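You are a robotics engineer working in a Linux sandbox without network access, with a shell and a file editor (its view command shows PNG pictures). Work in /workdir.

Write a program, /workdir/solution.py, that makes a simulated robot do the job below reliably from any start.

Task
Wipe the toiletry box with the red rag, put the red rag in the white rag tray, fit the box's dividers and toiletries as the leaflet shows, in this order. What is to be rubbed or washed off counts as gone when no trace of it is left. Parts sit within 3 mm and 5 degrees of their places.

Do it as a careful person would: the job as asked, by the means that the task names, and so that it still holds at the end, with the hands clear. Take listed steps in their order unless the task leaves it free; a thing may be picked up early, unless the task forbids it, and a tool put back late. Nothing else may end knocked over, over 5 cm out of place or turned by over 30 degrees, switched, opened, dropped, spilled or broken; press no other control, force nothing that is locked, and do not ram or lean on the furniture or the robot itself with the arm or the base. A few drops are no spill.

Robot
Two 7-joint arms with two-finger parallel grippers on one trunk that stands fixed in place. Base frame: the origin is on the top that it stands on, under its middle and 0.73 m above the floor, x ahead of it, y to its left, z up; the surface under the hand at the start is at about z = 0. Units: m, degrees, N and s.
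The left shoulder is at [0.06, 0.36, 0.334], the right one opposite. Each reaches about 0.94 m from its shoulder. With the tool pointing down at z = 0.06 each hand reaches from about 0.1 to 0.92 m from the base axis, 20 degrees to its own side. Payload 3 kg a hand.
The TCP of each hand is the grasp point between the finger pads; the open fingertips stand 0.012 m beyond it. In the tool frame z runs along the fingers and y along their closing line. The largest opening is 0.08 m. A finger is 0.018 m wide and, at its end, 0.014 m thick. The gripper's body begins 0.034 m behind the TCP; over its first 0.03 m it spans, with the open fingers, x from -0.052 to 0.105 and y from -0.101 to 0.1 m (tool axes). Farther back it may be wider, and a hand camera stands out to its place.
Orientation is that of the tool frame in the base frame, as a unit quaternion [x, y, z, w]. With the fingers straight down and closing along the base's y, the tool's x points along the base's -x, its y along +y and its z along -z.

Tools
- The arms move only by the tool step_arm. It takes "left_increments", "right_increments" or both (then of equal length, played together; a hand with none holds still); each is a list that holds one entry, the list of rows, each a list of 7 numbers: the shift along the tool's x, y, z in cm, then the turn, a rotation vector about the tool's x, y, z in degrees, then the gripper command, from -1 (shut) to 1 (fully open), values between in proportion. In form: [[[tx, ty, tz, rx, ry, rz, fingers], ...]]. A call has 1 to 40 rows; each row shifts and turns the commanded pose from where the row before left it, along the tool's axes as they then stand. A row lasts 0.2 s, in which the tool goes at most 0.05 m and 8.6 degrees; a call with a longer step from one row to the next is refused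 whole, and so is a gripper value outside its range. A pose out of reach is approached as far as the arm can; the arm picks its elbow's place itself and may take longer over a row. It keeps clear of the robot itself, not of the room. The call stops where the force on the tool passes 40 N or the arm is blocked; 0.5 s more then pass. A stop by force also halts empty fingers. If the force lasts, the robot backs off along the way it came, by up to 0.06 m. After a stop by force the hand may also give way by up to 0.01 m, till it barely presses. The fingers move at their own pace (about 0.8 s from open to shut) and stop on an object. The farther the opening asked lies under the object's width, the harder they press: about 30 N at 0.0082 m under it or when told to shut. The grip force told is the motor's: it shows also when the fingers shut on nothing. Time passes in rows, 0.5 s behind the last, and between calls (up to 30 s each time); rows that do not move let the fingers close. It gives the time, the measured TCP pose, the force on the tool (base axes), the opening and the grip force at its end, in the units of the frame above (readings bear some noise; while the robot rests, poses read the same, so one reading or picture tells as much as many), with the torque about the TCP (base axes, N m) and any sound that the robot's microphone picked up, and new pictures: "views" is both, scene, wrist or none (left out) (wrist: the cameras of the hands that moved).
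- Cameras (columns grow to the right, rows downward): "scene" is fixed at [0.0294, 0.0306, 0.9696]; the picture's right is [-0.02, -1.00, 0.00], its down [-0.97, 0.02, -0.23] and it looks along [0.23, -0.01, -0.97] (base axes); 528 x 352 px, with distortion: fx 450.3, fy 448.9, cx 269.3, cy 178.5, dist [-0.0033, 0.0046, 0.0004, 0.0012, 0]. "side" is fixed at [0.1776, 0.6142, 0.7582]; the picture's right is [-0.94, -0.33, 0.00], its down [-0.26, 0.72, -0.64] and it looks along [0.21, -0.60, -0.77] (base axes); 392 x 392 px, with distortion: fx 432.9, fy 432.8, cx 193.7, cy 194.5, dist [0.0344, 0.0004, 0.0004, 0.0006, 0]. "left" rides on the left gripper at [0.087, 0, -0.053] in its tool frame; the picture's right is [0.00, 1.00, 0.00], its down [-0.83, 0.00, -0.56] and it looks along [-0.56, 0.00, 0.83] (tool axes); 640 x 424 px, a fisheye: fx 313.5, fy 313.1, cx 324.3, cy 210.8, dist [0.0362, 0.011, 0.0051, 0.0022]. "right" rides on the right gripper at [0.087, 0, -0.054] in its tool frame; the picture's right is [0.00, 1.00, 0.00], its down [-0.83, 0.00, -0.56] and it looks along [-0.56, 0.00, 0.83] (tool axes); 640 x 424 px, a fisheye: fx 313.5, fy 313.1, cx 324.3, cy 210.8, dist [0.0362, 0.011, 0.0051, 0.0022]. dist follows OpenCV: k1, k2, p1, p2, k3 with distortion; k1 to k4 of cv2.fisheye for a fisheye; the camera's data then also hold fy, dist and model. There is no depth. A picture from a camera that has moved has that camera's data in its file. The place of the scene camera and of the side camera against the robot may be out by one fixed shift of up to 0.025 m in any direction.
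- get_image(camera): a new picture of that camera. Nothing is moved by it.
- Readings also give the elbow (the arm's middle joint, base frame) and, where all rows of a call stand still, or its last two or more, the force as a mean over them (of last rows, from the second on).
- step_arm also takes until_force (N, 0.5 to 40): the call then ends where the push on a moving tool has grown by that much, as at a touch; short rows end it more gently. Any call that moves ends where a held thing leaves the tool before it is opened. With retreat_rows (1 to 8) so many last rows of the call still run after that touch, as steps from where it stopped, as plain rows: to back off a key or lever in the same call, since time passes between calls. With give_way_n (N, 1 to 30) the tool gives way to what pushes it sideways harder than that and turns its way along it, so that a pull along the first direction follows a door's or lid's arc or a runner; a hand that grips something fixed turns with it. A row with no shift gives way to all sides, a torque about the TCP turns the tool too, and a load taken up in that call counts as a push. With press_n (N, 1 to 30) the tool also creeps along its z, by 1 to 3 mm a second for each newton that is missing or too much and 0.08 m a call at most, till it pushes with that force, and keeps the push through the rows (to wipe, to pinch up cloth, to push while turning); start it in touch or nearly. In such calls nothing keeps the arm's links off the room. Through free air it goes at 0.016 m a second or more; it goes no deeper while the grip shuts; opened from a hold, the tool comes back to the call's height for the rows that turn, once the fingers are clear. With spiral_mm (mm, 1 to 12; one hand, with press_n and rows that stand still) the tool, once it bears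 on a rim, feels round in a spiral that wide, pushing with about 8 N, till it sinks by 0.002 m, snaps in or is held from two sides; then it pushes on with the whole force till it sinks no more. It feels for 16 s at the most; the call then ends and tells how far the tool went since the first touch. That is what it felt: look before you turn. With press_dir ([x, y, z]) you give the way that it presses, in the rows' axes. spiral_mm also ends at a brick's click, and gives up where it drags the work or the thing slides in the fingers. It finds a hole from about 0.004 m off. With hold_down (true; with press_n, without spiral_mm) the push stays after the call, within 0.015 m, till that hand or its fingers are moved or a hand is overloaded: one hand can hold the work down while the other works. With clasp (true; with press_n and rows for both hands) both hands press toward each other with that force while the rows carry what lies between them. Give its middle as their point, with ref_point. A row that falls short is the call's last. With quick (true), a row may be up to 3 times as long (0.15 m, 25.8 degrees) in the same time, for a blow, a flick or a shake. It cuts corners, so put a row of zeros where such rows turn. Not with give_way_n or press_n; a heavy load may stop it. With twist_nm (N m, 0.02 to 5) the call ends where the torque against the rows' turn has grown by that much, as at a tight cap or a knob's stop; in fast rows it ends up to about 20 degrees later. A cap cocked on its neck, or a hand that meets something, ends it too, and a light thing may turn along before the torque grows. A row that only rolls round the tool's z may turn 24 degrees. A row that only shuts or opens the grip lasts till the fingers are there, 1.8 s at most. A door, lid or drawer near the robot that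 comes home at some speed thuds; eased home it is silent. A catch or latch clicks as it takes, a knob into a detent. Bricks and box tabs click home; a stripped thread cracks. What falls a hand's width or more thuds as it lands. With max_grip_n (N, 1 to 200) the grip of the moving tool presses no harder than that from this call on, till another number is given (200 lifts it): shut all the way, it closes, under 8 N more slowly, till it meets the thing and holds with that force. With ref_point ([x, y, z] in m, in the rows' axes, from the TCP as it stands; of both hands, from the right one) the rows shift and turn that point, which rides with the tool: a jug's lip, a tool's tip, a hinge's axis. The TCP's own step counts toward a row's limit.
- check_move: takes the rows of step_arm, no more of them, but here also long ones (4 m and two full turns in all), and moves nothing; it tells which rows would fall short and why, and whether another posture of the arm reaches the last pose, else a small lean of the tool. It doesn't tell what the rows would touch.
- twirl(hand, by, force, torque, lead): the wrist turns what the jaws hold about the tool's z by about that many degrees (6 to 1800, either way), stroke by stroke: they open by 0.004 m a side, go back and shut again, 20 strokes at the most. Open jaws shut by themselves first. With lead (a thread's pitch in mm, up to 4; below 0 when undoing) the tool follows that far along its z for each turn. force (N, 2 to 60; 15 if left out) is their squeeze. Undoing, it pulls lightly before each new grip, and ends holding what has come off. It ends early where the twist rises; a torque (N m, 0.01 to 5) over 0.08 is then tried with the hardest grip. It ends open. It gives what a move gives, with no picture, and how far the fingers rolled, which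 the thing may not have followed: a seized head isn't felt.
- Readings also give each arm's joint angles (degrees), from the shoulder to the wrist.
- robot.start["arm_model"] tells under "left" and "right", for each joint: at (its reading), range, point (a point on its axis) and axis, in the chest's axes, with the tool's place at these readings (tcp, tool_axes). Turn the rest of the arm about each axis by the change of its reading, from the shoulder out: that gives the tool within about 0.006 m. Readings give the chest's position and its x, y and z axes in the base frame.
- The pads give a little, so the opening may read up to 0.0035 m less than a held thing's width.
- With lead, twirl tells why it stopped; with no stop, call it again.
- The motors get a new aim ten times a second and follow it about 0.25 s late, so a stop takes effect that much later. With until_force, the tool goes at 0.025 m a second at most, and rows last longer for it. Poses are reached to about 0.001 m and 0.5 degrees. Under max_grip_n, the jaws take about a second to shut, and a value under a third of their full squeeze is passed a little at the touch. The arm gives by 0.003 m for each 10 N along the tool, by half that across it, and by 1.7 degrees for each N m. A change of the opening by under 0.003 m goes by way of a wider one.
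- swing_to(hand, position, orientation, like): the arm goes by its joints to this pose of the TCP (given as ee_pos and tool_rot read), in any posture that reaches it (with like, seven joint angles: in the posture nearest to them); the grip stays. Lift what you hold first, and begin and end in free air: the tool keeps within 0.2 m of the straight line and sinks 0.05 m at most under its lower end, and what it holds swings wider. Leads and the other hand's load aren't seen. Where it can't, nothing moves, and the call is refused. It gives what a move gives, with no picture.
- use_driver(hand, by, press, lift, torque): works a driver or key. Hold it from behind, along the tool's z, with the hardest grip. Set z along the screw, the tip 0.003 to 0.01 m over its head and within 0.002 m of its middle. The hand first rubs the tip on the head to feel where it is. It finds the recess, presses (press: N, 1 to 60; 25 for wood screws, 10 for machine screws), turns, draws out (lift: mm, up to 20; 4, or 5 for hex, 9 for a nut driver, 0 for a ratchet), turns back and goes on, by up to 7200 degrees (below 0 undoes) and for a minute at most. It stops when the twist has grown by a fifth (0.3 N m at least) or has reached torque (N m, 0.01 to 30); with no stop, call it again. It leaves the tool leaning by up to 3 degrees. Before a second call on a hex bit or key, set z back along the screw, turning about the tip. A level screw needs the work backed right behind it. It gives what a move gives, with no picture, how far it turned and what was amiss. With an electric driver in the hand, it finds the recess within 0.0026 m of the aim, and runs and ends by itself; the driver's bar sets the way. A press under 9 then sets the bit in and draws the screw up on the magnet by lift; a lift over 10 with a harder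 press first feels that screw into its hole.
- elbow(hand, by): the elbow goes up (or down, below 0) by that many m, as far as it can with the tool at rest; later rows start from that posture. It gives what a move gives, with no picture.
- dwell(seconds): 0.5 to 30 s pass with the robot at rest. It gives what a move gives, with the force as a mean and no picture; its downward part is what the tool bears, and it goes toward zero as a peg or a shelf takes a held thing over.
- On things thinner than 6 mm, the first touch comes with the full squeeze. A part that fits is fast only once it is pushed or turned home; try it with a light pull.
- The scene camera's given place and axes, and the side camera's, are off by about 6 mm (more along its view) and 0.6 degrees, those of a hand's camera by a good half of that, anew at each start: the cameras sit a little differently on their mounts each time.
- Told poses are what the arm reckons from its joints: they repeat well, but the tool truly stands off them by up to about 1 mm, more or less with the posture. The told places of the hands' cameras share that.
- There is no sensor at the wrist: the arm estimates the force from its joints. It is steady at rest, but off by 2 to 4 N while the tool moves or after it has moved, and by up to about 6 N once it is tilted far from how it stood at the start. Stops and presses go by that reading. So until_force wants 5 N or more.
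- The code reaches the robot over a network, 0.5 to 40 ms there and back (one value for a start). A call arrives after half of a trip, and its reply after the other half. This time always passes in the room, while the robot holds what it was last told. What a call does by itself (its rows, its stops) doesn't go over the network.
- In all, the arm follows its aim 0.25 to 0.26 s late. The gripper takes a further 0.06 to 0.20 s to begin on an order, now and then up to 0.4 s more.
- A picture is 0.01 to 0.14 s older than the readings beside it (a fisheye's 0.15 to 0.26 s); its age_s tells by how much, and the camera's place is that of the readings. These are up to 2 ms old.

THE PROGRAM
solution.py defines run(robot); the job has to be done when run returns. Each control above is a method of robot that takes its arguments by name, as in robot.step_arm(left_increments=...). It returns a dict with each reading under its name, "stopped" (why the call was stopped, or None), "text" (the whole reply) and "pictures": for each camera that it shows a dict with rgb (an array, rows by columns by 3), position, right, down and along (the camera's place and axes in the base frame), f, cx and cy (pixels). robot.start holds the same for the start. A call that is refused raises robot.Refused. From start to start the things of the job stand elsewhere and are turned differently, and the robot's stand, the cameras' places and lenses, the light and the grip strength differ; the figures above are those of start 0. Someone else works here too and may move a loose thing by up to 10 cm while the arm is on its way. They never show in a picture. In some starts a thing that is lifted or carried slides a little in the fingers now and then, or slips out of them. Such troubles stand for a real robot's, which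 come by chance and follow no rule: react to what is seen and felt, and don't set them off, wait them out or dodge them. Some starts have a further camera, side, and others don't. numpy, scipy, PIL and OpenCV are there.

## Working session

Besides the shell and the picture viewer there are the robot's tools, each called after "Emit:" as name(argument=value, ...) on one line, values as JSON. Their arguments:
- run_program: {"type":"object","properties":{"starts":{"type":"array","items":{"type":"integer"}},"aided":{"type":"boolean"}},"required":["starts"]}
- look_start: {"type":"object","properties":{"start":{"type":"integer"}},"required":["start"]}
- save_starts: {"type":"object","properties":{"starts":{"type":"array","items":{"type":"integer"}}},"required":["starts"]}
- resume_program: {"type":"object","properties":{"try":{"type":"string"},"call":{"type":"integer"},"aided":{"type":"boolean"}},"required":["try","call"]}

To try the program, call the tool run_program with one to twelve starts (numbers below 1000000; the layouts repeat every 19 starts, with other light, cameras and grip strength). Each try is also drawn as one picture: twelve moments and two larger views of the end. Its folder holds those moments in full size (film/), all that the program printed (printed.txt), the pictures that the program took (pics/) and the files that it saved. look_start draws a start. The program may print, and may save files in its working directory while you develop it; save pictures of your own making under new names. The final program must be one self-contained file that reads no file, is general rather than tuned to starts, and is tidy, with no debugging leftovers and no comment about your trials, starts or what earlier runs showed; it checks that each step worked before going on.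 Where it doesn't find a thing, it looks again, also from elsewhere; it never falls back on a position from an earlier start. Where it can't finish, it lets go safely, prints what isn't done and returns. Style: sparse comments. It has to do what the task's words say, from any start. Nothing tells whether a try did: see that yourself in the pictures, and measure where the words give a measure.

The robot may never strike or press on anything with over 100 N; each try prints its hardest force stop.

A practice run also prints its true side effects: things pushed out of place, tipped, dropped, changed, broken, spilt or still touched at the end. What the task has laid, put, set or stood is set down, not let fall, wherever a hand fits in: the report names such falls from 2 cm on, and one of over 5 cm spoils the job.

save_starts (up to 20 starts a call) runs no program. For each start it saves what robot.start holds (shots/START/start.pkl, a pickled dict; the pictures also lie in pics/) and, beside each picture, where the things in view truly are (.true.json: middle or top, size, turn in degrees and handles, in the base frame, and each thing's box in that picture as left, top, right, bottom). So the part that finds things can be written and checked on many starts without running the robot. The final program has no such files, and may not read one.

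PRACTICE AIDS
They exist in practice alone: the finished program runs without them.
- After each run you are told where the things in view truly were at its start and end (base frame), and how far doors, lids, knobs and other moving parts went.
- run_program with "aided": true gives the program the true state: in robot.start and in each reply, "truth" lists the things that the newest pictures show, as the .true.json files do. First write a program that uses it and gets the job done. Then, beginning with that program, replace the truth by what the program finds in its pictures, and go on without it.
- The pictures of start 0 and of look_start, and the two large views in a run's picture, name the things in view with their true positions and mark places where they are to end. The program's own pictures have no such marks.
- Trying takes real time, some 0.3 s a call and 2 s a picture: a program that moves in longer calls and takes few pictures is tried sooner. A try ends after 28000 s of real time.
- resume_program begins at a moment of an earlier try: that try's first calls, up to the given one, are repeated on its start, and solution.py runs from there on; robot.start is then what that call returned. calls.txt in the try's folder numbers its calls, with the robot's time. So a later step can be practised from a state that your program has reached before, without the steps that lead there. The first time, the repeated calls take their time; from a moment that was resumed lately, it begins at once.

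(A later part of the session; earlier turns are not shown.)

```bash
cd /workdir && ls && wc -l src/*.py && cat exp_a3.py && cat exp_a.py | head -50
```

```text
cases.py
data.py
dbg.py
dust.py
e1.py
e2.py
e3.py
e4.py
ex1_body.py
ex2_body.py
ex3_body.py
ex4_body.py
ex5_body.py
ex6_body.py
ex7_body.py
exp_a.py
exp_a2.py
exp_a3.py
exp_b.py
exp_c.py
exp_collect.py
exp_dbg.py
exp_div.py
exp_e.py
exp_f.py
exp_post.py
explib.py
falls.py
fitgeo.py
floor.py
held.py
mont.py
off.py
off2.py
off3.py
pics
prep.py
rep.py
replay.py
runs
shots
showlog.py
solution.py
src
src_020
src_021
src_022
src_023
src_025
src_028
src_029
start0
sub.py
t1.py
t10.py
t11.py
t12.py
t13.py
t14.py
t15.py
t16.py
t17.py
t18.py
t19.py
t2.py
t20.py
t21.py
t22.py
t23.py
t24.py
t25.py
t26.py
t27.py
t28.py
t29.py
t3.py
t30.py
t31.py
t32.py
t33.py
t34.py
t35.py
t36.py
t37.py
t38.py
t39.py
t4.py
t40.py
t41.py
t42.py
t43.py
t44.py
t45.py
t46.py
t47.py
t48.py
t5.py
t6.py
t7.py
t8.py
t9.py
t_sol.py
test_vis.py
tune.py
v
vis0.py
vis1.py
    85 src/a_head.py
   143 src/b_arm.py
    87 src/c_space.py
   131 src/d_shot.py
   449 src/e_things.py
   288 src/f_find.py
   226 src/g_scene.py
   169 src/h_hands.py
   109 src/i_watch.py
   147 src/j_wipe.py
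   309 src/k_move.py
   182 src/l_fit.py
   125 src/m_rescue.py
    65 src/n_run.py
  2515 total
# harness variant: short dividers are let go just above the holder
_init3=Job.__init__
def init3(self,robot):
    _init3(self,robot); global LOW
    P=self.scene.parts; DROP.clear(); LOW={P[0]} if RND.random()<0.6 else {P[1]}
    if RND.random()<0.5: LOW.add(P[2])
    DROP.add(P[3+RND.integers(3)])
Job.__init__=init3
_hrun3=Hands.run
def hrun3(self,arm,*way,**o):
    import sys
    if arm.load in LOW and sys._getframe(1).f_code.co_name=='reaches' and sys._getframe(3).f_code.co_name=='bring':
        LOW.discard(arm.load); part=arm.load
        side=part.rotation[:,1]*RND.choice([-1,1])*RND.uniform(0.004,0.016)
        pose=shifted(arm.pose,Z*RND.uniform(0.025,0.09)); pose2=shifted(pose,side); pose2[5]+=RND.uniform(-8,8)
        arm.move(pose,pose2); arm.set_fingers(0.022); arm.set_fingers(0)
        builtins.print('LET GO',part.name,'t%.0f'%arm.state['clock'],np.round(arm.position*1e3)); say('LETGO',part.name)
        return self.check_load(arm)
    return _hrun3(self,arm,*way,**o)
Hands.run=hrun3
# practice harness: no wiping; lets go of some parts during their first carry to exercise the recovery
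_init=Job.__init__
def init(self,robot):
    _init(self,robot); global RND,DROP,SKIP
    RND=np.random.default_rng(int(robot.start['pictures']['scene']['rgb'].sum())%100000)
    P=self.scene.parts; DROP={P[RND.integers(3)],P[3+RND.integers(3)]}; SKIP=set()
    if RND.random()<0.6: DROP.add(P[RND.integers(6)])
    self.steps=[self.steps[0]]+self.steps[3:9]
Job.__init__=init
_hrun=Hands.run
def hrun(self,arm,*way,**o):
    import sys
    if arm.load in DROP and sys._getframe(1).f_code.co_name=='reaches' and sys._getframe(3).f_code.co_name=='bring':
        DROP.discard(arm.load)
        poses=between([arm.pose,*way],0.025,7.0); k=int(RND.integers(3,min(16,len(poses)-2)))
        rows=arm.rows(poses[:k+2])
        for r in rows[k-1:]: r[6]=min(1,(arm.width+0.014)/0.04-1)
        arm.play(rows); arm.resync(); arm.angles=arm.unwound(arm.pose)[3:]; arm.set_fingers(0)
        builtins.print('LET GO',arm.load.name,'t%.0f'%arm.state['clock'],np.round(arm.position*1e3)); say('LETGO',arm.load.name)
        return self.check_load(arm)
    return _hrun(self,arm,*way,**o)
Hands.run=hrun
def tidy(self):
    self.watch.find_dropped()
    for part in sorted(self.scene.parts, key=lambda p: not any(arm.load is p for arm in self.watch.arms)):
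        if part.position is not None and not part.upright and part not in SKIP:
            say('=== stand up',part.name); self.stand_up(part); builtins.print('stood up',part.name,'t%.0f'%max(a.state['clock'] for a in self.watch.arms))
Rescue.tidy=tidy
def do(self):
    while self.steps:
        name,step=self.steps.pop(0)
        try:
            if not any(p.name in name for p in SKIP): self.attempt(step)
        except Failure as e:
            builtins.print('GAVE UP',name,e); say('GAVE UP',name,e); self.watch.dropped=None
            SKIP.update(p for p in self.scene.parts if not p.upright)
            if self.watch.holder(): return
            if any(isinstance(p,Divider) and p.is_short for p in SKIP): SKIP.add(self.scene.long)
        for arm in self.watch.arms: arm.refused.clear()
Job.do=do
def attempt(self, step):
    seen=[]
    for _ in range(6):
        try:
            self.rescue.tidy()
            return step()
        except Trouble as trouble:
            print(f'Trying again: {trouble}'[:110])
            self.watch.back_off(); seen.append(str(trouble))
            if seen.count(str(trouble))>=3 or ('no room' in str(trouble) and seen.count(str(trouble))>=2): break
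```

Emit:
run_program(starts=[1,2,3,5,6,8,9,10,13,16,17,18], aided=true)

```text
start 1: the program ran to its end; ended at 530 s after 358 calls; force stops 0; side effects: none; picture: runs/029_start1/film.png
truly, at the start (base frame, m): red rag middle [0.255, 0.312, 0.017], its own corners [[0.19, 0.368, 0.001], [0.195, 0.32, 0.001], [0.314, 0.228, 0.001], [0.308, 0.384, 0.016]], 43% lying open; toiletry box middle [0.203, 0.1, 0.04], turned 11.0 degrees; white rag tray top [0.385, 0.315, 0.004], turned -90.0 degrees; short divider middle [0.197, -0.045, 0.03], turned -9.0 degrees; short divider middle [0.191, -0.084, 0.03], turned -9.0 degrees; long divider middle [0.185, -0.124, 0.03], turned -9.0 degrees; toner bottle middle [0.357, -0.242, 0.069], turned -148.0 degrees; lotion bottle middle [0.43, -0.174, 0.055], turned -163.0 degrees; balm pot middle [0.061, -0.218, 0.034], turned 136.0 degrees; light switch rocker middle [0.685, 0.4, 0.463], turned to 7.0 degrees (shut -7.0, open 7.0); white rag tray middle [0.385, 0.315, 0.013], turned -90.0 degrees; toiletry leaflet middle [0.571, 0.152, 0.133], turned -90.0 degrees; ring peg middle [0.385, -0.32, 0.028], turned -90.0 degrees; ring peg middle [0.385, -0.36, 0.028], turned -90.0 degrees; ring peg middle [0.385, -0.4, 0.028], turned -90.0 degrees
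truly, at the end (base frame, m): red rag middle [0.255, 0.312, 0.017], its own corners [[0.19, 0.368, 0.001], [0.195, 0.32, 0.001], [0.314, 0.228, 0.001], [0.308, 0.384, 0.016]], 43% lying open; toiletry box middle [0.205, 0.102, 0.04], turned 11.0 degrees; white rag tray top [0.385, 0.315, 0.004], turned -90.0 degrees; short divider middle [0.239, 0.108, 0.028], turned -79.0 degrees; short divider middle [0.171, 0.096, 0.028], turned -79.0 degrees; long divider middle [0.205, 0.102, 0.028], turned 11.0 degrees; toner bottle middle [0.129, 0.121, 0.075], turned 101.0 degrees; lotion bottle middle [0.268, 0.146, 0.061], turned -63.0 degrees; balm pot middle [0.211, 0.07, 0.04], turned 132.0 degrees; low wall middle [0.24, -0.53, 0.049], turned 0.0 degrees; drawer knob middle [0.385, -0.56, 0.028], turned 90.0 degrees; light switch rocker middle [0.685, 0.4, 0.463], turned to 7.0 degrees (shut -7.0, open 7.0); drawer knob middle [0.385, -0.513, 0.028], turned 90.0 degrees; low wall middle [0.24, -0.49, 0.049], turned 0.0 degrees; upper divider middle [0.24, -0.41, 0.068], turned 0.0 degrees; low wall middle [0.24, -0.45, 0.049], turned 0.0 degrees
truly, parts that move: light switch rocker turns from -7 (shut) to 7 (open) degrees: 7 at the start, 7 to 7 on the way, 7 at the end
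LET GO first short divider t72 [196. -50. 100.]
Trying again: the first short divider slipped out
LET GO long divider t216 [ 184. -120.  152.]
Trying again: the long divider slipped out
stood up long divider t286
Trying again: stopped in row 12 (right hand): the arm was blocked (arm near the robot's body); the commanded p
clock 526, 59 pictures

start 2: the program ran to its end; ended at 769 s after 416 calls; force stops 0; side effects: none; picture: runs/029_start2/film.png
truly, at the start (base frame, m): red rag middle [0.306, 0.261, 0.017], its own corners [[0.24, 0.317, 0.001], [0.245, 0.27, 0.001], [0.367, 0.178, 0.001], [0.36, 0.331, 0.01]], 42% lying open; toiletry box middle [0.248, 0.027, 0.04], turned -167.0 degrees; white rag tray top [0.438, 0.26, 0.004], turned -90.0 degrees; short divider middle [0.329, -0.151, 0.03], turned -10.0 degrees; short divider middle [0.322, -0.19, 0.03], turned -10.0 degrees; long divider middle [0.315, -0.23, 0.03], turned -10.0 degrees; toner bottle middle [0.471, -0.172, 0.069], turned 147.0 degrees; lotion bottle middle [0.539, -0.286, 0.055], turned -116.0 degrees; balm pot middle [0.33, -0.317, 0.034], turned -3.0 degrees; toiletry leaflet middle [0.629, 0.03, 0.133], turned -90.0 degrees; ring peg middle [0.435, -0.37, 0.028], turned -90.0 degrees; tall side middle [0.29, -0.38, 0.081], turned 0.0 degrees; divider holder middle [0.322, -0.19, 0.01], turned -10.0 degrees; ring peg middle [0.435, -0.41, 0.028], turned -90.0 degrees; white rag tray middle [0.438, 0.26, 0.013], turned -90.0 degrees; tall side middle [0.29, -0.42, 0.081], turned 0.0 degrees
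truly, at the end (base frame, m): red rag middle [0.306, 0.261, 0.017], its own corners [[0.24, 0.317, 0.001], [0.245, 0.27, 0.001], [0.367, 0.178, 0.001], [0.36, 0.331, 0.01]], 42% lying open; toiletry box middle [0.245, 0.023, 0.04], turned -166.0 degrees; white rag tray top [0.438, 0.26, 0.004], turned -90.0 degrees; short divider middle [0.279, 0.031, 0.028], turned -76.0 degrees; short divider middle [0.212, 0.015, 0.028], turned 104.0 degrees; long divider middle [0.246, 0.023, 0.028], turned 14.0 degrees; toner bottle middle [0.323, 0.007, 0.075], turned 14.0 degrees; lotion bottle middle [0.185, -0.026, 0.061], turned 56.0 degrees; balm pot middle [0.238, 0.055, 0.04], turned -34.0 degrees; low wall middle [0.29, -0.58, 0.049], turned 0.0 degrees; low wall middle [0.29, -0.54, 0.049], turned 0.0 degrees; upper divider middle [0.29, -0.46, 0.068], turned 0.0 degrees; low wall middle [0.29, -0.5, 0.049], turned 0.0 degrees; tall side middle [0.29, -0.42, 0.081], turned 0.0 degrees; drawer knob middle [0.435, -0.563, 0.028], turned 90.0 degrees; drawer knob middle [0.435, -0.61, 0.028], turned 90.0 degrees
LET GO first short divider t66 [ 330. -144.  121.]
Trying again: the first short divider slipped out
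Trying again: no room for the hand at the first short divider
stood up second short divider t330
LET GO long divider t479 [ 313. -244.  153.]
Trying again: the long divider slipped out
stood up long divider t555
clock 765, 64 pictures

start 3: the program ran to its end; ended at 966 s after 518 calls; force stops 0; side effects: none; picture: runs/029_start3/film.png
truly, at the start (base frame, m): red rag middle [0.305, 0.262, 0.016], its own corners [[0.239, 0.319, 0.001], [0.245, 0.27, 0.001], [0.367, 0.179, 0.001], [0.367, 0.322, 0.003]], 42% lying open; toiletry box middle [0.268, 0.056, 0.04], turned -92.0 degrees; white rag tray top [0.441, 0.318, 0.004], turned -87.0 degrees; short divider middle [0.356, -0.178, 0.03], turned 1.0 degrees; short divider middle [0.356, -0.218, 0.03], turned 1.0 degrees; long divider middle [0.357, -0.258, 0.03], turned 1.0 degrees; toner bottle middle [0.374, -0.097, 0.069], turned 11.0 degrees; lotion bottle middle [0.214, -0.315, 0.055], turned -128.0 degrees; balm pot middle [0.251, -0.111, 0.034], turned 14.0 degrees; toiletry leaflet middle [0.629, 0.03, 0.133], turned -90.0 degrees; white rag tray middle [0.441, 0.318, 0.013], turned -87.0 degrees; divider holder middle [0.356, -0.218, 0.01], turned 1.0 degrees; ring peg middle [0.435, -0.37, 0.028], turned -90.0 degrees; ring peg middle [0.435, -0.41, 0.028], turned -90.0 degrees; tall side middle [0.29, -0.38, 0.081], turned 0.0 degrees
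truly, at the end (base frame, m): red rag middle [0.305, 0.262, 0.016], its own corners [[0.239, 0.319, 0.001], [0.245, 0.27, 0.001], [0.367, 0.179, 0.001], [0.367, 0.322, 0.003]], 42% lying open; toiletry box middle [0.269, 0.059, 0.04], turned -91.0 degrees; white rag tray top [0.441, 0.318, 0.004], turned -87.0 degrees; short divider middle [0.27, 0.093, 0.028], turned -1.0 degrees; short divider middle [0.269, 0.024, 0.028], turned 179.0 degrees; long divider middle [0.269, 0.059, 0.028], turned -91.0 degrees; toner bottle middle [0.303, 0.128, 0.075], turned -1.0 degrees; lotion bottle middle [0.301, -0.012, 0.061], turned -100.0 degrees; balm pot middle [0.236, 0.059, 0.04], turned 13.0 degrees; low wall middle [0.29, -0.58, 0.049], turned 0.0 degrees; low wall middle [0.29, -0.54, 0.049], turned 0.0 degrees; upper divider middle [0.29, -0.46, 0.068], turned 0.0 degrees; low wall middle [0.29, -0.5, 0.049], turned 0.0 degrees; tall side middle [0.29, -0.42, 0.081], turned 0.0 degrees; drawer knob middle [0.435, -0.563, 0.028], turned 90.0 degrees; drawer knob middle [0.435, -0.61, 0.028], turned 90.0 degrees
LET GO first short divider t76 [ 342. -205.  133.]
Trying again: the first short divider slipped out
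stood up first short divider t464
LET GO long divider t686 [132. -82. 105.]
Trying again: the long divider slipped out
stood up long divider t769
clock 962, 83 pictures

start 5: the program ran to its end; ended at 775 s after 450 calls; force stops 0; side effects: none; picture: runs/029_start5/film.png
truly, at the start (base frame, m): red rag middle [0.305, 0.362, 0.017], its own corners [[0.24, 0.418, 0.001], [0.245, 0.37, 0.001], [0.364, 0.278, 0.001], [0.358, 0.434, 0.016]], 43% lying open; toiletry box middle [0.366, 0.135, 0.04], turned 21.0 degrees; white rag tray top [0.435, 0.365, 0.004], turned -90.0 degrees; short divider middle [0.358, -0.051, 0.03], turned -1.0 degrees; short divider middle [0.357, -0.091, 0.03], turned -1.0 degrees; long divider middle [0.356, -0.131, 0.03], turned -1.0 degrees; toner bottle middle [0.48, -0.026, 0.069], turned -172.0 degrees; lotion bottle middle [0.474, -0.203, 0.055], turned 100.0 degrees; balm pot middle [0.263, -0.19, 0.034], turned -92.0 degrees; toiletry leaflet middle [0.629, 0.13, 0.133], turned -90.0 degrees; white rag tray middle [0.435, 0.365, 0.013], turned -90.0 degrees; divider holder middle [0.357, -0.091, 0.01], turned -1.0 degrees; ring peg middle [0.435, -0.27, 0.028], turned -90.0 degrees; ring peg middle [0.435, -0.31, 0.028], turned -90.0 degrees; tall side middle [0.29, -0.28, 0.081], turned 0.0 degrees; ring peg middle [0.435, -0.35, 0.028], turned -90.0 degrees
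truly, at the end (base frame, m): red rag middle [0.305, 0.362, 0.017], its own corners [[0.24, 0.418, 0.001], [0.245, 0.37, 0.001], [0.364, 0.278, 0.001], [0.358, 0.434, 0.016]], 43% lying open; toiletry box middle [0.366, 0.136, 0.04], turned 22.0 degrees; white rag tray top [0.435, 0.365, 0.004], turned -90.0 degrees; short divider middle [0.399, 0.149, 0.028], turned -68.0 degrees; short divider middle [0.334, 0.124, 0.028], turned -68.0 degrees; long divider middle [0.353, -0.004, 0.003], turned -5.0 degrees; toner bottle middle [0.289, 0.141, 0.075], turned -68.0 degrees; lotion bottle middle [0.42, 0.194, 0.061], turned -25.0 degrees; balm pot middle [0.378, 0.106, 0.04], turned -82.0 degrees; low wall middle [0.29, -0.48, 0.049], turned 0.0 degrees; low wall middle [0.29, -0.44, 0.049], turned 0.0 degrees; drawer knob middle [0.435, -0.51, 0.028], turned 90.0 degrees; drawer knob middle [0.435, -0.463, 0.028], turned 90.0 degrees; low wall middle [0.29, -0.4, 0.049], turned 0.0 degrees; cubby base middle [0.382, -0.68, 0.009], turned -90.0 degrees; upper divider middle [0.29, -0.36, 0.068], turned 0.0 degrees
LET GO first short divider t70 [359. -60. 113.]
Trying again: the first short divider slipped out
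stood up first short divider t273
LET GO long divider t405 [ 357. -123.  130.]
Trying again: the long divider slipped out
Trying again: the fingers did not get the long divider
Trying again: the long divider is not as it was
Trying again: the long divider slipped out
Trying again: the long divider slipped out
GAVE UP fit the long divider too many tries
Trying again: the lotion bottle slipped out
stood up lotion bottle t694
clock 771, 80 pictures

start 6: the program ran to its end; ended at 886 s after 547 calls; force stops 0; side effects: none; picture: runs/029_start6/film.png
truly, at the start (base frame, m): red rag middle [0.306, 0.364, 0.014], its own corners [[0.223, 0.403, 0.001], [0.245, 0.369, 0.001], [0.368, 0.279, 0.001], [0.385, 0.438, 0.001]], 47% lying open; toiletry box middle [0.224, 0.108, 0.04], turned 174.0 degrees; white rag tray top [0.468, 0.399, 0.004], turned -109.0 degrees; short divider middle [0.288, -0.021, 0.03], turned -4.0 degrees; short divider middle [0.285, -0.061, 0.03], turned -4.0 degrees; long divider middle [0.282, -0.101, 0.03], turned -4.0 degrees; toner bottle middle [0.181, -0.29, 0.069], turned 129.0 degrees; lotion bottle middle [0.41, 0.125, 0.055], turned 65.0 degrees; balm pot middle [0.233, -0.183, 0.034], turned 54.0 degrees; toiletry leaflet middle [0.57, 0.036, 0.133], turned -95.0 degrees; white rag tray middle [0.468, 0.399, 0.013], turned -109.0 degrees; ring peg middle [0.435, -0.27, 0.028], turned -90.0 degrees; ring peg middle [0.435, -0.31, 0.028], turned -90.0 degrees; divider holder middle [0.285, -0.061, 0.01], turned -4.0 degrees; ring peg middle [0.435, -0.35, 0.028], turned -90.0 degrees; tall side middle [0.29, -0.28, 0.081], turned 0.0 degrees
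truly, at the end (base frame, m): red rag middle [0.306, 0.364, 0.014], its own corners [[0.223, 0.403, 0.001], [0.245, 0.369, 0.001], [0.368, 0.279, 0.001], [0.385, 0.438, 0.001]], 47% lying open; toiletry box middle [0.226, 0.104, 0.04], turned 174.0 degrees; white rag tray top [0.468, 0.399, 0.004], turned -109.0 degrees; short divider middle [0.192, 0.108, 0.028], turned 84.0 degrees; short divider middle [0.26, 0.1, 0.028], turned -96.0 degrees; long divider middle [0.226, 0.104, 0.028], turned 174.0 degrees; toner bottle middle [0.181, -0.29, 0.069], turned 129.0 degrees; lotion bottle middle [0.153, 0.081, 0.061], turned 148.0 degrees; balm pot middle [0.23, 0.138, 0.04], turned -73.0 degrees; low wall middle [0.29, -0.48, 0.049], turned 0.0 degrees; low wall middle [0.29, -0.44, 0.049], turned 0.0 degrees; drawer knob middle [0.435, -0.51, 0.028], turned 90.0 degrees; drawer knob middle [0.435, -0.463, 0.028], turned 90.0 degrees; low wall middle [0.29, -0.4, 0.049], turned 0.0 degrees; cubby base middle [0.382, -0.68, 0.009], turned -90.0 degrees; upper divider middle [0.29, -0.36, 0.068], turned 0.0 degrees
Trying again: the first short divider slid in the fingers
LET GO second short divider t163 [284. -72. 153.]
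Trying again: the second short divider slipped out
stood up second short divider t553
LET GO long divider t645 [ 382. -138.   97.]
Trying again: the long divider slipped out
Trying again: no room for the hand at the toner bottle
Trying again: no room for the hand at the toner bottle
GAVE UP fit the toner bottle too many tries
clock 876, 84 pictures

start 8: the program ran to its end; ended at 479 s after 352 calls; force stops 0; side effects: none; picture: runs/029_start8/film.png
truly, at the start (base frame, m): red rag middle [0.305, 0.262, 0.017], its own corners [[0.24, 0.318, 0.001], [0.245, 0.27, 0.001], [0.364, 0.178, 0.001], [0.358, 0.334, 0.016]], 43% lying open; toiletry box middle [0.308, -0.008, 0.04], turned 180.0 degrees; white rag tray top [0.435, 0.265, 0.004], turned -90.0 degrees; short divider middle [0.346, -0.138, 0.03], turned 10.0 degrees; short divider middle [0.352, -0.177, 0.03], turned 10.0 degrees; long divider middle [0.359, -0.217, 0.03], turned 10.0 degrees; toner bottle middle [0.153, -0.164, 0.069], turned 39.0 degrees; lotion bottle middle [0.162, -0.245, 0.055], turned -120.0 degrees; balm pot middle [0.272, -0.311, 0.034], turned -77.0 degrees; ring peg middle [0.435, -0.37, 0.028], turned -90.0 degrees; toiletry leaflet middle [0.626, 0.003, 0.133], turned -89.0 degrees; ring peg middle [0.435, -0.41, 0.028], turned -90.0 degrees; divider holder middle [0.352, -0.177, 0.01], turned 10.0 degrees; white rag tray middle [0.435, 0.265, 0.013], turned -90.0 degrees; ring peg middle [0.435, -0.45, 0.028], turned -90.0 degrees; tall side middle [0.29, -0.38, 0.081], turned 0.0 degrees
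truly, at the end (base frame, m): red rag middle [0.305, 0.262, 0.017], its own corners [[0.24, 0.318, 0.001], [0.245, 0.27, 0.001], [0.364, 0.178, 0.001], [0.358, 0.334, 0.016]], 43% lying open; toiletry box middle [0.308, -0.009, 0.04], turned 180.0 degrees; white rag tray top [0.435, 0.265, 0.004], turned -90.0 degrees; short divider middle [0.274, -0.009, 0.028], turned -90.0 degrees; short divider middle [0.435, -0.187, 0.024], turned 11.0 degrees; long divider middle [0.361, -0.219, 0.03], turned 10.0 degrees; toner bottle middle [0.378, -0.044, 0.075], turned -90.0 degrees; lotion bottle middle [0.238, -0.042, 0.061], turned 105.0 degrees; balm pot middle [0.308, 0.023, 0.04], turned -138.0 degrees; low wall middle [0.29, -0.58, 0.049], turned 0.0 degrees; low wall middle [0.29, -0.54, 0.049], turned 0.0 degrees; upper divider middle [0.29, -0.46, 0.068], turned 0.0 degrees; low wall middle [0.29, -0.5, 0.049], turned 0.0 degrees; tall side middle [0.29, -0.42, 0.081], turned 0.0 degrees; drawer knob middle [0.435, -0.563, 0.028], turned 90.0 degrees; drawer knob middle [0.435, -0.61, 0.028], turned 90.0 degrees
LET GO second short divider t127 [ 354. -190.  119.]
Trying again: the second short divider slipped out
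Trying again: no room for the hand at the second short divider
Trying again: no room for the hand at the second short divider
GAVE UP fit the second short divider too many tries
clock 474, 45 pictures

start 9: the program ran to its end; ended at 709 s after 380 calls; force stops 0; side effects: none; picture: runs/029_start9/film.png
truly, at the start (base frame, m): red rag middle [0.305, 0.362, 0.017], its own corners [[0.24, 0.418, 0.001], [0.245, 0.37, 0.001], [0.364, 0.278, 0.001], [0.358, 0.434, 0.016]], 43% lying open; toiletry box middle [0.28, 0.119, 0.04], turned -90.0 degrees; white rag tray top [0.435, 0.365, 0.004], turned -90.0 degrees; short divider middle [0.224, -0.056, 0.03], turned -26.0 degrees; short divider middle [0.206, -0.092, 0.03], turned -26.0 degrees; long divider middle [0.189, -0.128, 0.03], turned -26.0 degrees; toner bottle middle [0.362, -0.208, 0.069], turned 10.0 degrees; lotion bottle middle [0.524, -0.155, 0.055], turned -6.0 degrees; balm pot middle [0.373, -0.097, 0.034], turned -45.0 degrees; toiletry leaflet middle [0.624, 0.123, 0.133], turned -88.0 degrees; white rag tray middle [0.435, 0.365, 0.013], turned -90.0 degrees; ring peg middle [0.435, -0.27, 0.028], turned -90.0 degrees; ring peg middle [0.435, -0.31, 0.028], turned -90.0 degrees
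truly, at the end (base frame, m): red rag middle [0.305, 0.362, 0.017], its own corners [[0.24, 0.418, 0.001], [0.245, 0.37, 0.001], [0.364, 0.278, 0.001], [0.358, 0.434, 0.016]], 43% lying open; toiletry box middle [0.281, 0.12, 0.04], turned -90.0 degrees; white rag tray top [0.435, 0.365, 0.004], turned -90.0 degrees; short divider middle [0.281, 0.086, 0.028], turned 0.0 degrees; short divider middle [0.281, 0.155, 0.028], turned -180.0 degrees; long divider middle [0.281, 0.12, 0.028], turned 90.0 degrees; toner bottle middle [0.314, 0.191, 0.075], turned 0.0 degrees; lotion bottle middle [0.314, 0.049, 0.061], turned 99.0 degrees; balm pot middle [0.248, 0.119, 0.04], turned -61.0 degrees; low wall middle [0.29, -0.48, 0.049], turned 0.0 degrees; low wall middle [0.29, -0.44, 0.049], turned 0.0 degrees; drawer knob middle [0.435, -0.51, 0.028], turned 90.0 degrees; drawer knob middle [0.435, -0.463, 0.028], turned 90.0 degrees; low wall middle [0.29, -0.4, 0.049], turned 0.0 degrees; cubby base middle [0.382, -0.68, 0.009], turned -90.0 degrees; upper divider middle [0.29, -0.36, 0.068], turned 0.0 degrees
LET GO first short divider t66 [231. -44.  90.]
Trying again: the first short divider slipped out
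stood up first short divider t371
clock 706, 62 pictures

start 10: the program ran to its end; ended at 574 s after 316 calls; force stops 0; side effects: none; picture: runs/029_start10/film.png
truly, at the start (base frame, m): red rag middle [0.305, 0.362, 0.017], its own corners [[0.24, 0.418, 0.001], [0.245, 0.37, 0.001], [0.364, 0.278, 0.001], [0.357, 0.434, 0.016]], 43% lying open; toiletry box middle [0.255, 0.161, 0.04], turned 12.0 degrees; white rag tray top [0.435, 0.365, 0.004], turned -90.0 degrees; short divider middle [0.29, -0.016, 0.03], turned 1.0 degrees; short divider middle [0.291, -0.056, 0.03], turned 1.0 degrees; long divider middle [0.292, -0.096, 0.03], turned 1.0 degrees; toner bottle middle [0.418, -0.198, 0.069], turned 139.0 degrees; lotion bottle middle [0.38, 0.027, 0.055], turned -83.0 degrees; balm pot middle [0.156, -0.159, 0.034], turned 148.0 degrees; toiletry leaflet middle [0.628, 0.09, 0.133], turned -90.0 degrees; white rag tray middle [0.435, 0.365, 0.013], turned -90.0 degrees; address label middle [0.28, 0.8, 0.075], turned -90.0 degrees; label feeder middle [0.306, 0.8, 0.038], turned -90.0 degrees; ring peg middle [0.435, -0.27, 0.028], turned -90.0 degrees
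truly, at the end (base frame, m): red rag middle [0.305, 0.362, 0.017], its own corners [[0.24, 0.418, 0.001], [0.245, 0.37, 0.001], [0.364, 0.278, 0.001], [0.357, 0.434, 0.016]], 43% lying open; toiletry box middle [0.258, 0.164, 0.04], turned 12.0 degrees; white rag tray top [0.435, 0.365, 0.004], turned -90.0 degrees; short divider middle [0.224, 0.157, 0.028], turned 102.0 degrees; short divider middle [0.291, 0.171, 0.028], turned 102.0 degrees; long divider middle [0.257, 0.164, 0.028], turned 12.0 degrees; toner bottle middle [0.183, 0.181, 0.075], turned -168.0 degrees; lotion bottle middle [0.32, 0.209, 0.061], turned 6.0 degrees; balm pot middle [0.266, 0.131, 0.04], turned 160.0 degrees; low wall middle [0.29, -0.48, 0.049], turned 0.0 degrees; low wall middle [0.29, -0.44, 0.049], turned 0.0 degrees; drawer knob middle [0.435, -0.51, 0.028], turned 90.0 degrees; drawer knob middle [0.435, -0.463, 0.028], turned 90.0 degrees; low wall middle [0.29, -0.4, 0.049], turned 0.0 degrees; cubby base middle [0.382, -0.68, 0.009], turned -90.0 degrees; upper divider middle [0.29, -0.36, 0.068], turned 0.0 degrees
LET GO first short divider t74 [291. -51. 116.]
Trying again: the first short divider slipped out
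stood up first short divider t282
clock 568, 56 pictures

start 13: the program ran to its end; ended at 806 s after 561 calls; force stops 0; side effects: none; picture: runs/029_start13/film.png
truly, at the start (base frame, m): red rag middle [0.305, 0.262, 0.017], its own corners [[0.24, 0.318, 0.001], [0.245, 0.27, 0.001], [0.364, 0.178, 0.001], [0.358, 0.334, 0.016]], 43% lying open; toiletry box middle [0.214, 0.042, 0.04], turned -138.0 degrees; white rag tray top [0.435, 0.265, 0.004], turned -90.0 degrees; short divider middle [0.297, -0.142, 0.03], turned 0.0 degrees; short divider middle [0.297, -0.182, 0.03], turned 0.0 degrees; long divider middle [0.296, -0.222, 0.03], turned 0.0 degrees; toner bottle middle [0.485, -0.057, 0.069], turned -109.0 degrees; lotion bottle middle [0.504, -0.311, 0.055], turned -163.0 degrees; balm pot middle [0.408, -0.281, 0.034], turned -10.0 degrees; light switch rocker middle [0.735, 0.35, 0.463], turned to 7.0 degrees (shut -7.0, open 7.0); white rag tray middle [0.435, 0.265, 0.013], turned -90.0 degrees; toiletry leaflet middle [0.627, 0.049, 0.133], turned -89.0 degrees; ring peg middle [0.435, -0.37, 0.028], turned -90.0 degrees; ring peg middle [0.435, -0.41, 0.028], turned -90.0 degrees; tall side middle [0.29, -0.38, 0.081], turned 0.0 degrees; divider holder middle [0.297, -0.182, 0.01], turned 0.0 degrees
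truly, at the end (base frame, m): red rag middle [0.305, 0.262, 0.017], its own corners [[0.24, 0.318, 0.001], [0.245, 0.27, 0.001], [0.364, 0.178, 0.001], [0.358, 0.334, 0.016]], 43% lying open; toiletry box middle [0.216, 0.044, 0.04], turned -139.0 degrees; white rag tray top [0.435, 0.265, 0.004], turned -90.0 degrees; short divider middle [0.242, 0.066, 0.028], turned 131.0 degrees; short divider middle [0.19, 0.021, 0.028], turned 131.0 degrees; long divider middle [0.216, 0.044, 0.028], turned 41.0 degrees; toner bottle middle [0.29, 0.064, 0.075], turned -49.0 degrees; lotion bottle middle [0.184, -0.027, 0.061], turned -121.0 degrees; balm pot middle [0.193, 0.069, 0.04], turned -13.0 degrees; low wall middle [0.29, -0.58, 0.049], turned 0.0 degrees; low wall middle [0.29, -0.54, 0.049], turned 0.0 degrees; upper divider middle [0.29, -0.46, 0.068], turned 0.0 degrees; low wall middle [0.29, -0.5, 0.049], turned 0.0 degrees; tall side middle [0.29, -0.42, 0.081], turned 0.0 degrees; drawer knob middle [0.435, -0.563, 0.028], turned 90.0 degrees; drawer knob middle [0.435, -0.61, 0.028], turned 90.0 degrees
truly, parts that move: light switch rocker turns from -7 (shut) to 7 (open) degrees: 7 at the start, 7 to 7 on the way, 7 at the end
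LET GO first short divider t65 [ 296. -191.  142.]
Trying again: the first short divider slipped out
stood up first short divider t364
LET GO long divider t491 [ 418. -176.  133.]
Trying again: the long divider slipped out
stood up long divider t576
clock 802, 71 pictures

start 16: the program ran to its end; ended at 565 s after 311 calls; force stops 0; side effects: none; picture: runs/029_start16/film.png
truly, at the start (base frame, m): red rag middle [0.305, 0.262, 0.017], its own corners [[0.24, 0.318, 0.001], [0.245, 0.27, 0.001], [0.364, 0.178, 0.001], [0.358, 0.334, 0.016]], 43% lying open; toiletry box middle [0.258, 0.046, 0.04], turned -96.0 degrees; white rag tray top [0.435, 0.265, 0.004], turned -90.0 degrees; short divider middle [0.35, -0.14, 0.03], turned -24.0 degrees; short divider middle [0.334, -0.177, 0.03], turned -24.0 degrees; long divider middle [0.318, -0.213, 0.03], turned -24.0 degrees; toner bottle middle [0.414, -0.041, 0.069], turned -22.0 degrees; lotion bottle middle [0.463, -0.29, 0.055], turned 54.0 degrees; balm pot middle [0.334, -0.314, 0.034], turned -97.0 degrees; ring peg middle [0.435, -0.37, 0.028], turned -90.0 degrees; divider holder middle [0.334, -0.177, 0.01], turned -24.0 degrees; toiletry leaflet middle [0.629, 0.03, 0.133], turned -90.0 degrees; ring peg middle [0.435, -0.41, 0.028], turned -90.0 degrees; tall side middle [0.29, -0.38, 0.081], turned 0.0 degrees; white rag tray middle [0.435, 0.265, 0.013], turned -90.0 degrees; ring peg middle [0.435, -0.45, 0.028], turned -90.0 degrees
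truly, at the end (base frame, m): red rag middle [0.305, 0.262, 0.017], its own corners [[0.24, 0.318, 0.001], [0.245, 0.27, 0.001], [0.364, 0.178, 0.001], [0.358, 0.334, 0.016]], 43% lying open; toiletry box middle [0.257, 0.044, 0.04], turned -96.0 degrees; white rag tray top [0.435, 0.265, 0.004], turned -90.0 degrees; short divider middle [0.253, 0.01, 0.028], turned -6.0 degrees; short divider middle [0.261, 0.079, 0.028], turned 174.0 degrees; long divider middle [0.257, 0.044, 0.028], turned 84.0 degrees; toner bottle middle [0.298, 0.11, 0.075], turned -96.0 degrees; lotion bottle middle [0.283, -0.029, 0.061], turned 62.0 degrees; balm pot middle [0.223, 0.048, 0.04], turned 107.0 degrees; low wall middle [0.29, -0.58, 0.049], turned 0.0 degrees; low wall middle [0.29, -0.54, 0.049], turned 0.0 degrees; upper divider middle [0.29, -0.46, 0.068], turned 0.0 degrees; low wall middle [0.29, -0.5, 0.049], turned 0.0 degrees; tall side middle [0.29, -0.42, 0.081], turned 0.0 degrees; drawer knob middle [0.435, -0.563, 0.028], turned 90.0 degrees; drawer knob middle [0.435, -0.61, 0.028], turned 90.0 degrees
LET GO first short divider t71 [ 343. -122.   95.]
Trying again: the first short divider slipped out
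stood up first short divider t211
clock 562, 55 pictures

start 17: the program ran to its end; ended at 322 s after 255 calls; force stops 0; side effects: none; picture: runs/029_start17/film.png
truly, at the start (base frame, m): red rag middle [0.255, 0.362, 0.017], its own corners [[0.19, 0.418, 0.001], [0.195, 0.37, 0.001], [0.314, 0.278, 0.001], [0.308, 0.434, 0.016]], 43% lying open; toiletry box middle [0.235, 0.121, 0.04], turned -87.0 degrees; white rag tray top [0.385, 0.365, 0.004], turned -90.0 degrees; short divider middle [0.13, -0.038, 0.03], turned -1.0 degrees; short divider middle [0.129, -0.078, 0.03], turned -1.0 degrees; long divider middle [0.129, -0.118, 0.03], turned -1.0 degrees; toner bottle middle [0.372, 0.101, 0.069], turned -130.0 degrees; lotion bottle middle [0.287, -0.077, 0.055], turned -106.0 degrees; balm pot middle [0.457, -0.174, 0.034], turned 133.0 degrees; toiletry leaflet middle [0.573, 0.106, 0.133], turned -88.0 degrees; white rag tray middle [0.385, 0.365, 0.013], turned -90.0 degrees
truly, at the end (base frame, m): red rag middle [0.255, 0.362, 0.017], its own corners [[0.19, 0.418, 0.001], [0.195, 0.37, 0.001], [0.314, 0.278, 0.001], [0.308, 0.434, 0.016]], 43% lying open; toiletry box middle [0.235, 0.12, 0.04], turned -88.0 degrees; white rag tray top [0.385, 0.365, 0.004], turned -90.0 degrees; short divider middle [0.234, 0.155, 0.028], turned -178.0 degrees; short divider middle [0.129, -0.102, 0.027], turned -1.0 degrees; long divider middle [0.129, -0.12, 0.03], turned -1.0 degrees; toner bottle middle [0.266, 0.192, 0.075], turned -178.0 degrees; lotion bottle middle [0.271, 0.053, 0.061], turned -98.0 degrees; balm pot middle [0.202, 0.119, 0.04], turned 135.0 degrees; drawer knob middle [0.385, -0.51, 0.028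], turned 90.0 degrees; low wall middle [0.24, -0.48, 0.049], turned 0.0 degrees; drawer knob middle [0.385, -0.463, 0.028], turned 90.0 degrees; low wall middle [0.24, -0.44, 0.049], turned 0.0 degrees; cubby base middle [0.332, -0.68, 0.009], turned -90.0 degrees; cubby leaflet middle [0.569, -0.48, 0.133], turned -90.0 degrees; low wall middle [0.24, -0.4, 0.049], turned 0.0 degrees
LET GO first short divider t63 [130. -89. 117.]
Trying again: the first short divider slipped out
Trying again: no room for the hand at the first short divider
Trying again: no room for the hand at the first short divider
GAVE UP fit the first short divider too many tries
Trying again: no room for the hand at the long divider
Trying again: no room for the hand at the long divider
GAVE UP fit the long divider too many tries
clock 319, 46 pictures

start 18: the program ran to its end; ended at 706 s after 389 calls; force stops 0; side effects: none; picture: runs/029_start18/film.png
truly, at the start (base frame, m): red rag middle [0.305, 0.361, 0.017], its own corners [[0.24, 0.418, 0.001], [0.245, 0.37, 0.001], [0.367, 0.28, 0.001], [0.36, 0.43, 0.009]], 42% lying open; toiletry box middle [0.329, 0.133, 0.04], turned -8.0 degrees; white rag tray top [0.441, 0.355, 0.004], turned -88.0 degrees; short divider middle [0.263, -0.024, 0.03], turned -11.0 degrees; short divider middle [0.255, -0.063, 0.03], turned -11.0 degrees; long divider middle [0.248, -0.102, 0.03], turned -11.0 degrees; toner bottle middle [0.413, -0.02, 0.069], turned -114.0 degrees; lotion bottle middle [0.366, -0.19, 0.055], turned 169.0 degrees; balm pot middle [0.165, -0.196, 0.034], turned 119.0 degrees; toiletry leaflet middle [0.629, 0.127, 0.133], turned -91.0 degrees; white rag tray middle [0.441, 0.355, 0.013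], turned -88.0 degrees; ring peg middle [0.435, -0.27, 0.028], turned -90.0 degrees; ring peg middle [0.435, -0.31, 0.028], turned -90.0 degrees; ring peg middle [0.435, -0.35, 0.028], turned -90.0 degrees; address label middle [0.28, 0.8, 0.075], turned -90.0 degrees
truly, at the end (base frame, m): red rag middle [0.305, 0.361, 0.017], its own corners [[0.24, 0.418, 0.001], [0.245, 0.37, 0.001], [0.367, 0.28, 0.001], [0.36, 0.43, 0.009]], 42% lying open; toiletry box middle [0.331, 0.132, 0.04], turned -8.0 degrees; white rag tray top [0.441, 0.355, 0.004], turned -88.0 degrees; short divider middle [0.365, 0.127, 0.028], turned -98.0 degrees; short divider middle [0.297, 0.137, 0.028], turned -98.0 degrees; long divider middle [0.331, 0.132, 0.028], turned -8.0 degrees; toner bottle middle [0.266, 0.173, 0.075], turned -98.0 degrees; lotion bottle middle [0.406, 0.156, 0.061], turned -138.0 degrees; balm pot middle [0.328, 0.101, 0.04], turned -102.0 degrees; low wall middle [0.29, -0.48, 0.049], turned 0.0 degrees; low wall middle [0.29, -0.44, 0.049], turned 0.0 degrees; drawer knob middle [0.435, -0.51, 0.028], turned 90.0 degrees; drawer knob middle [0.435, -0.463, 0.028], turned 90.0 degrees; low wall middle [0.29, -0.4, 0.049], turned 0.0 degrees; cubby base middle [0.382, -0.68, 0.009], turned -90.0 degrees; upper divider middle [0.29, -0.36, 0.068], turned 0.0 degrees
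LET GO first short divider t72 [265. -14. 138.]
Trying again: the first short divider slipped out
stood up first short divider t373
Trying again: the lotion bottle slipped out
clock 701, 66 pictures
```

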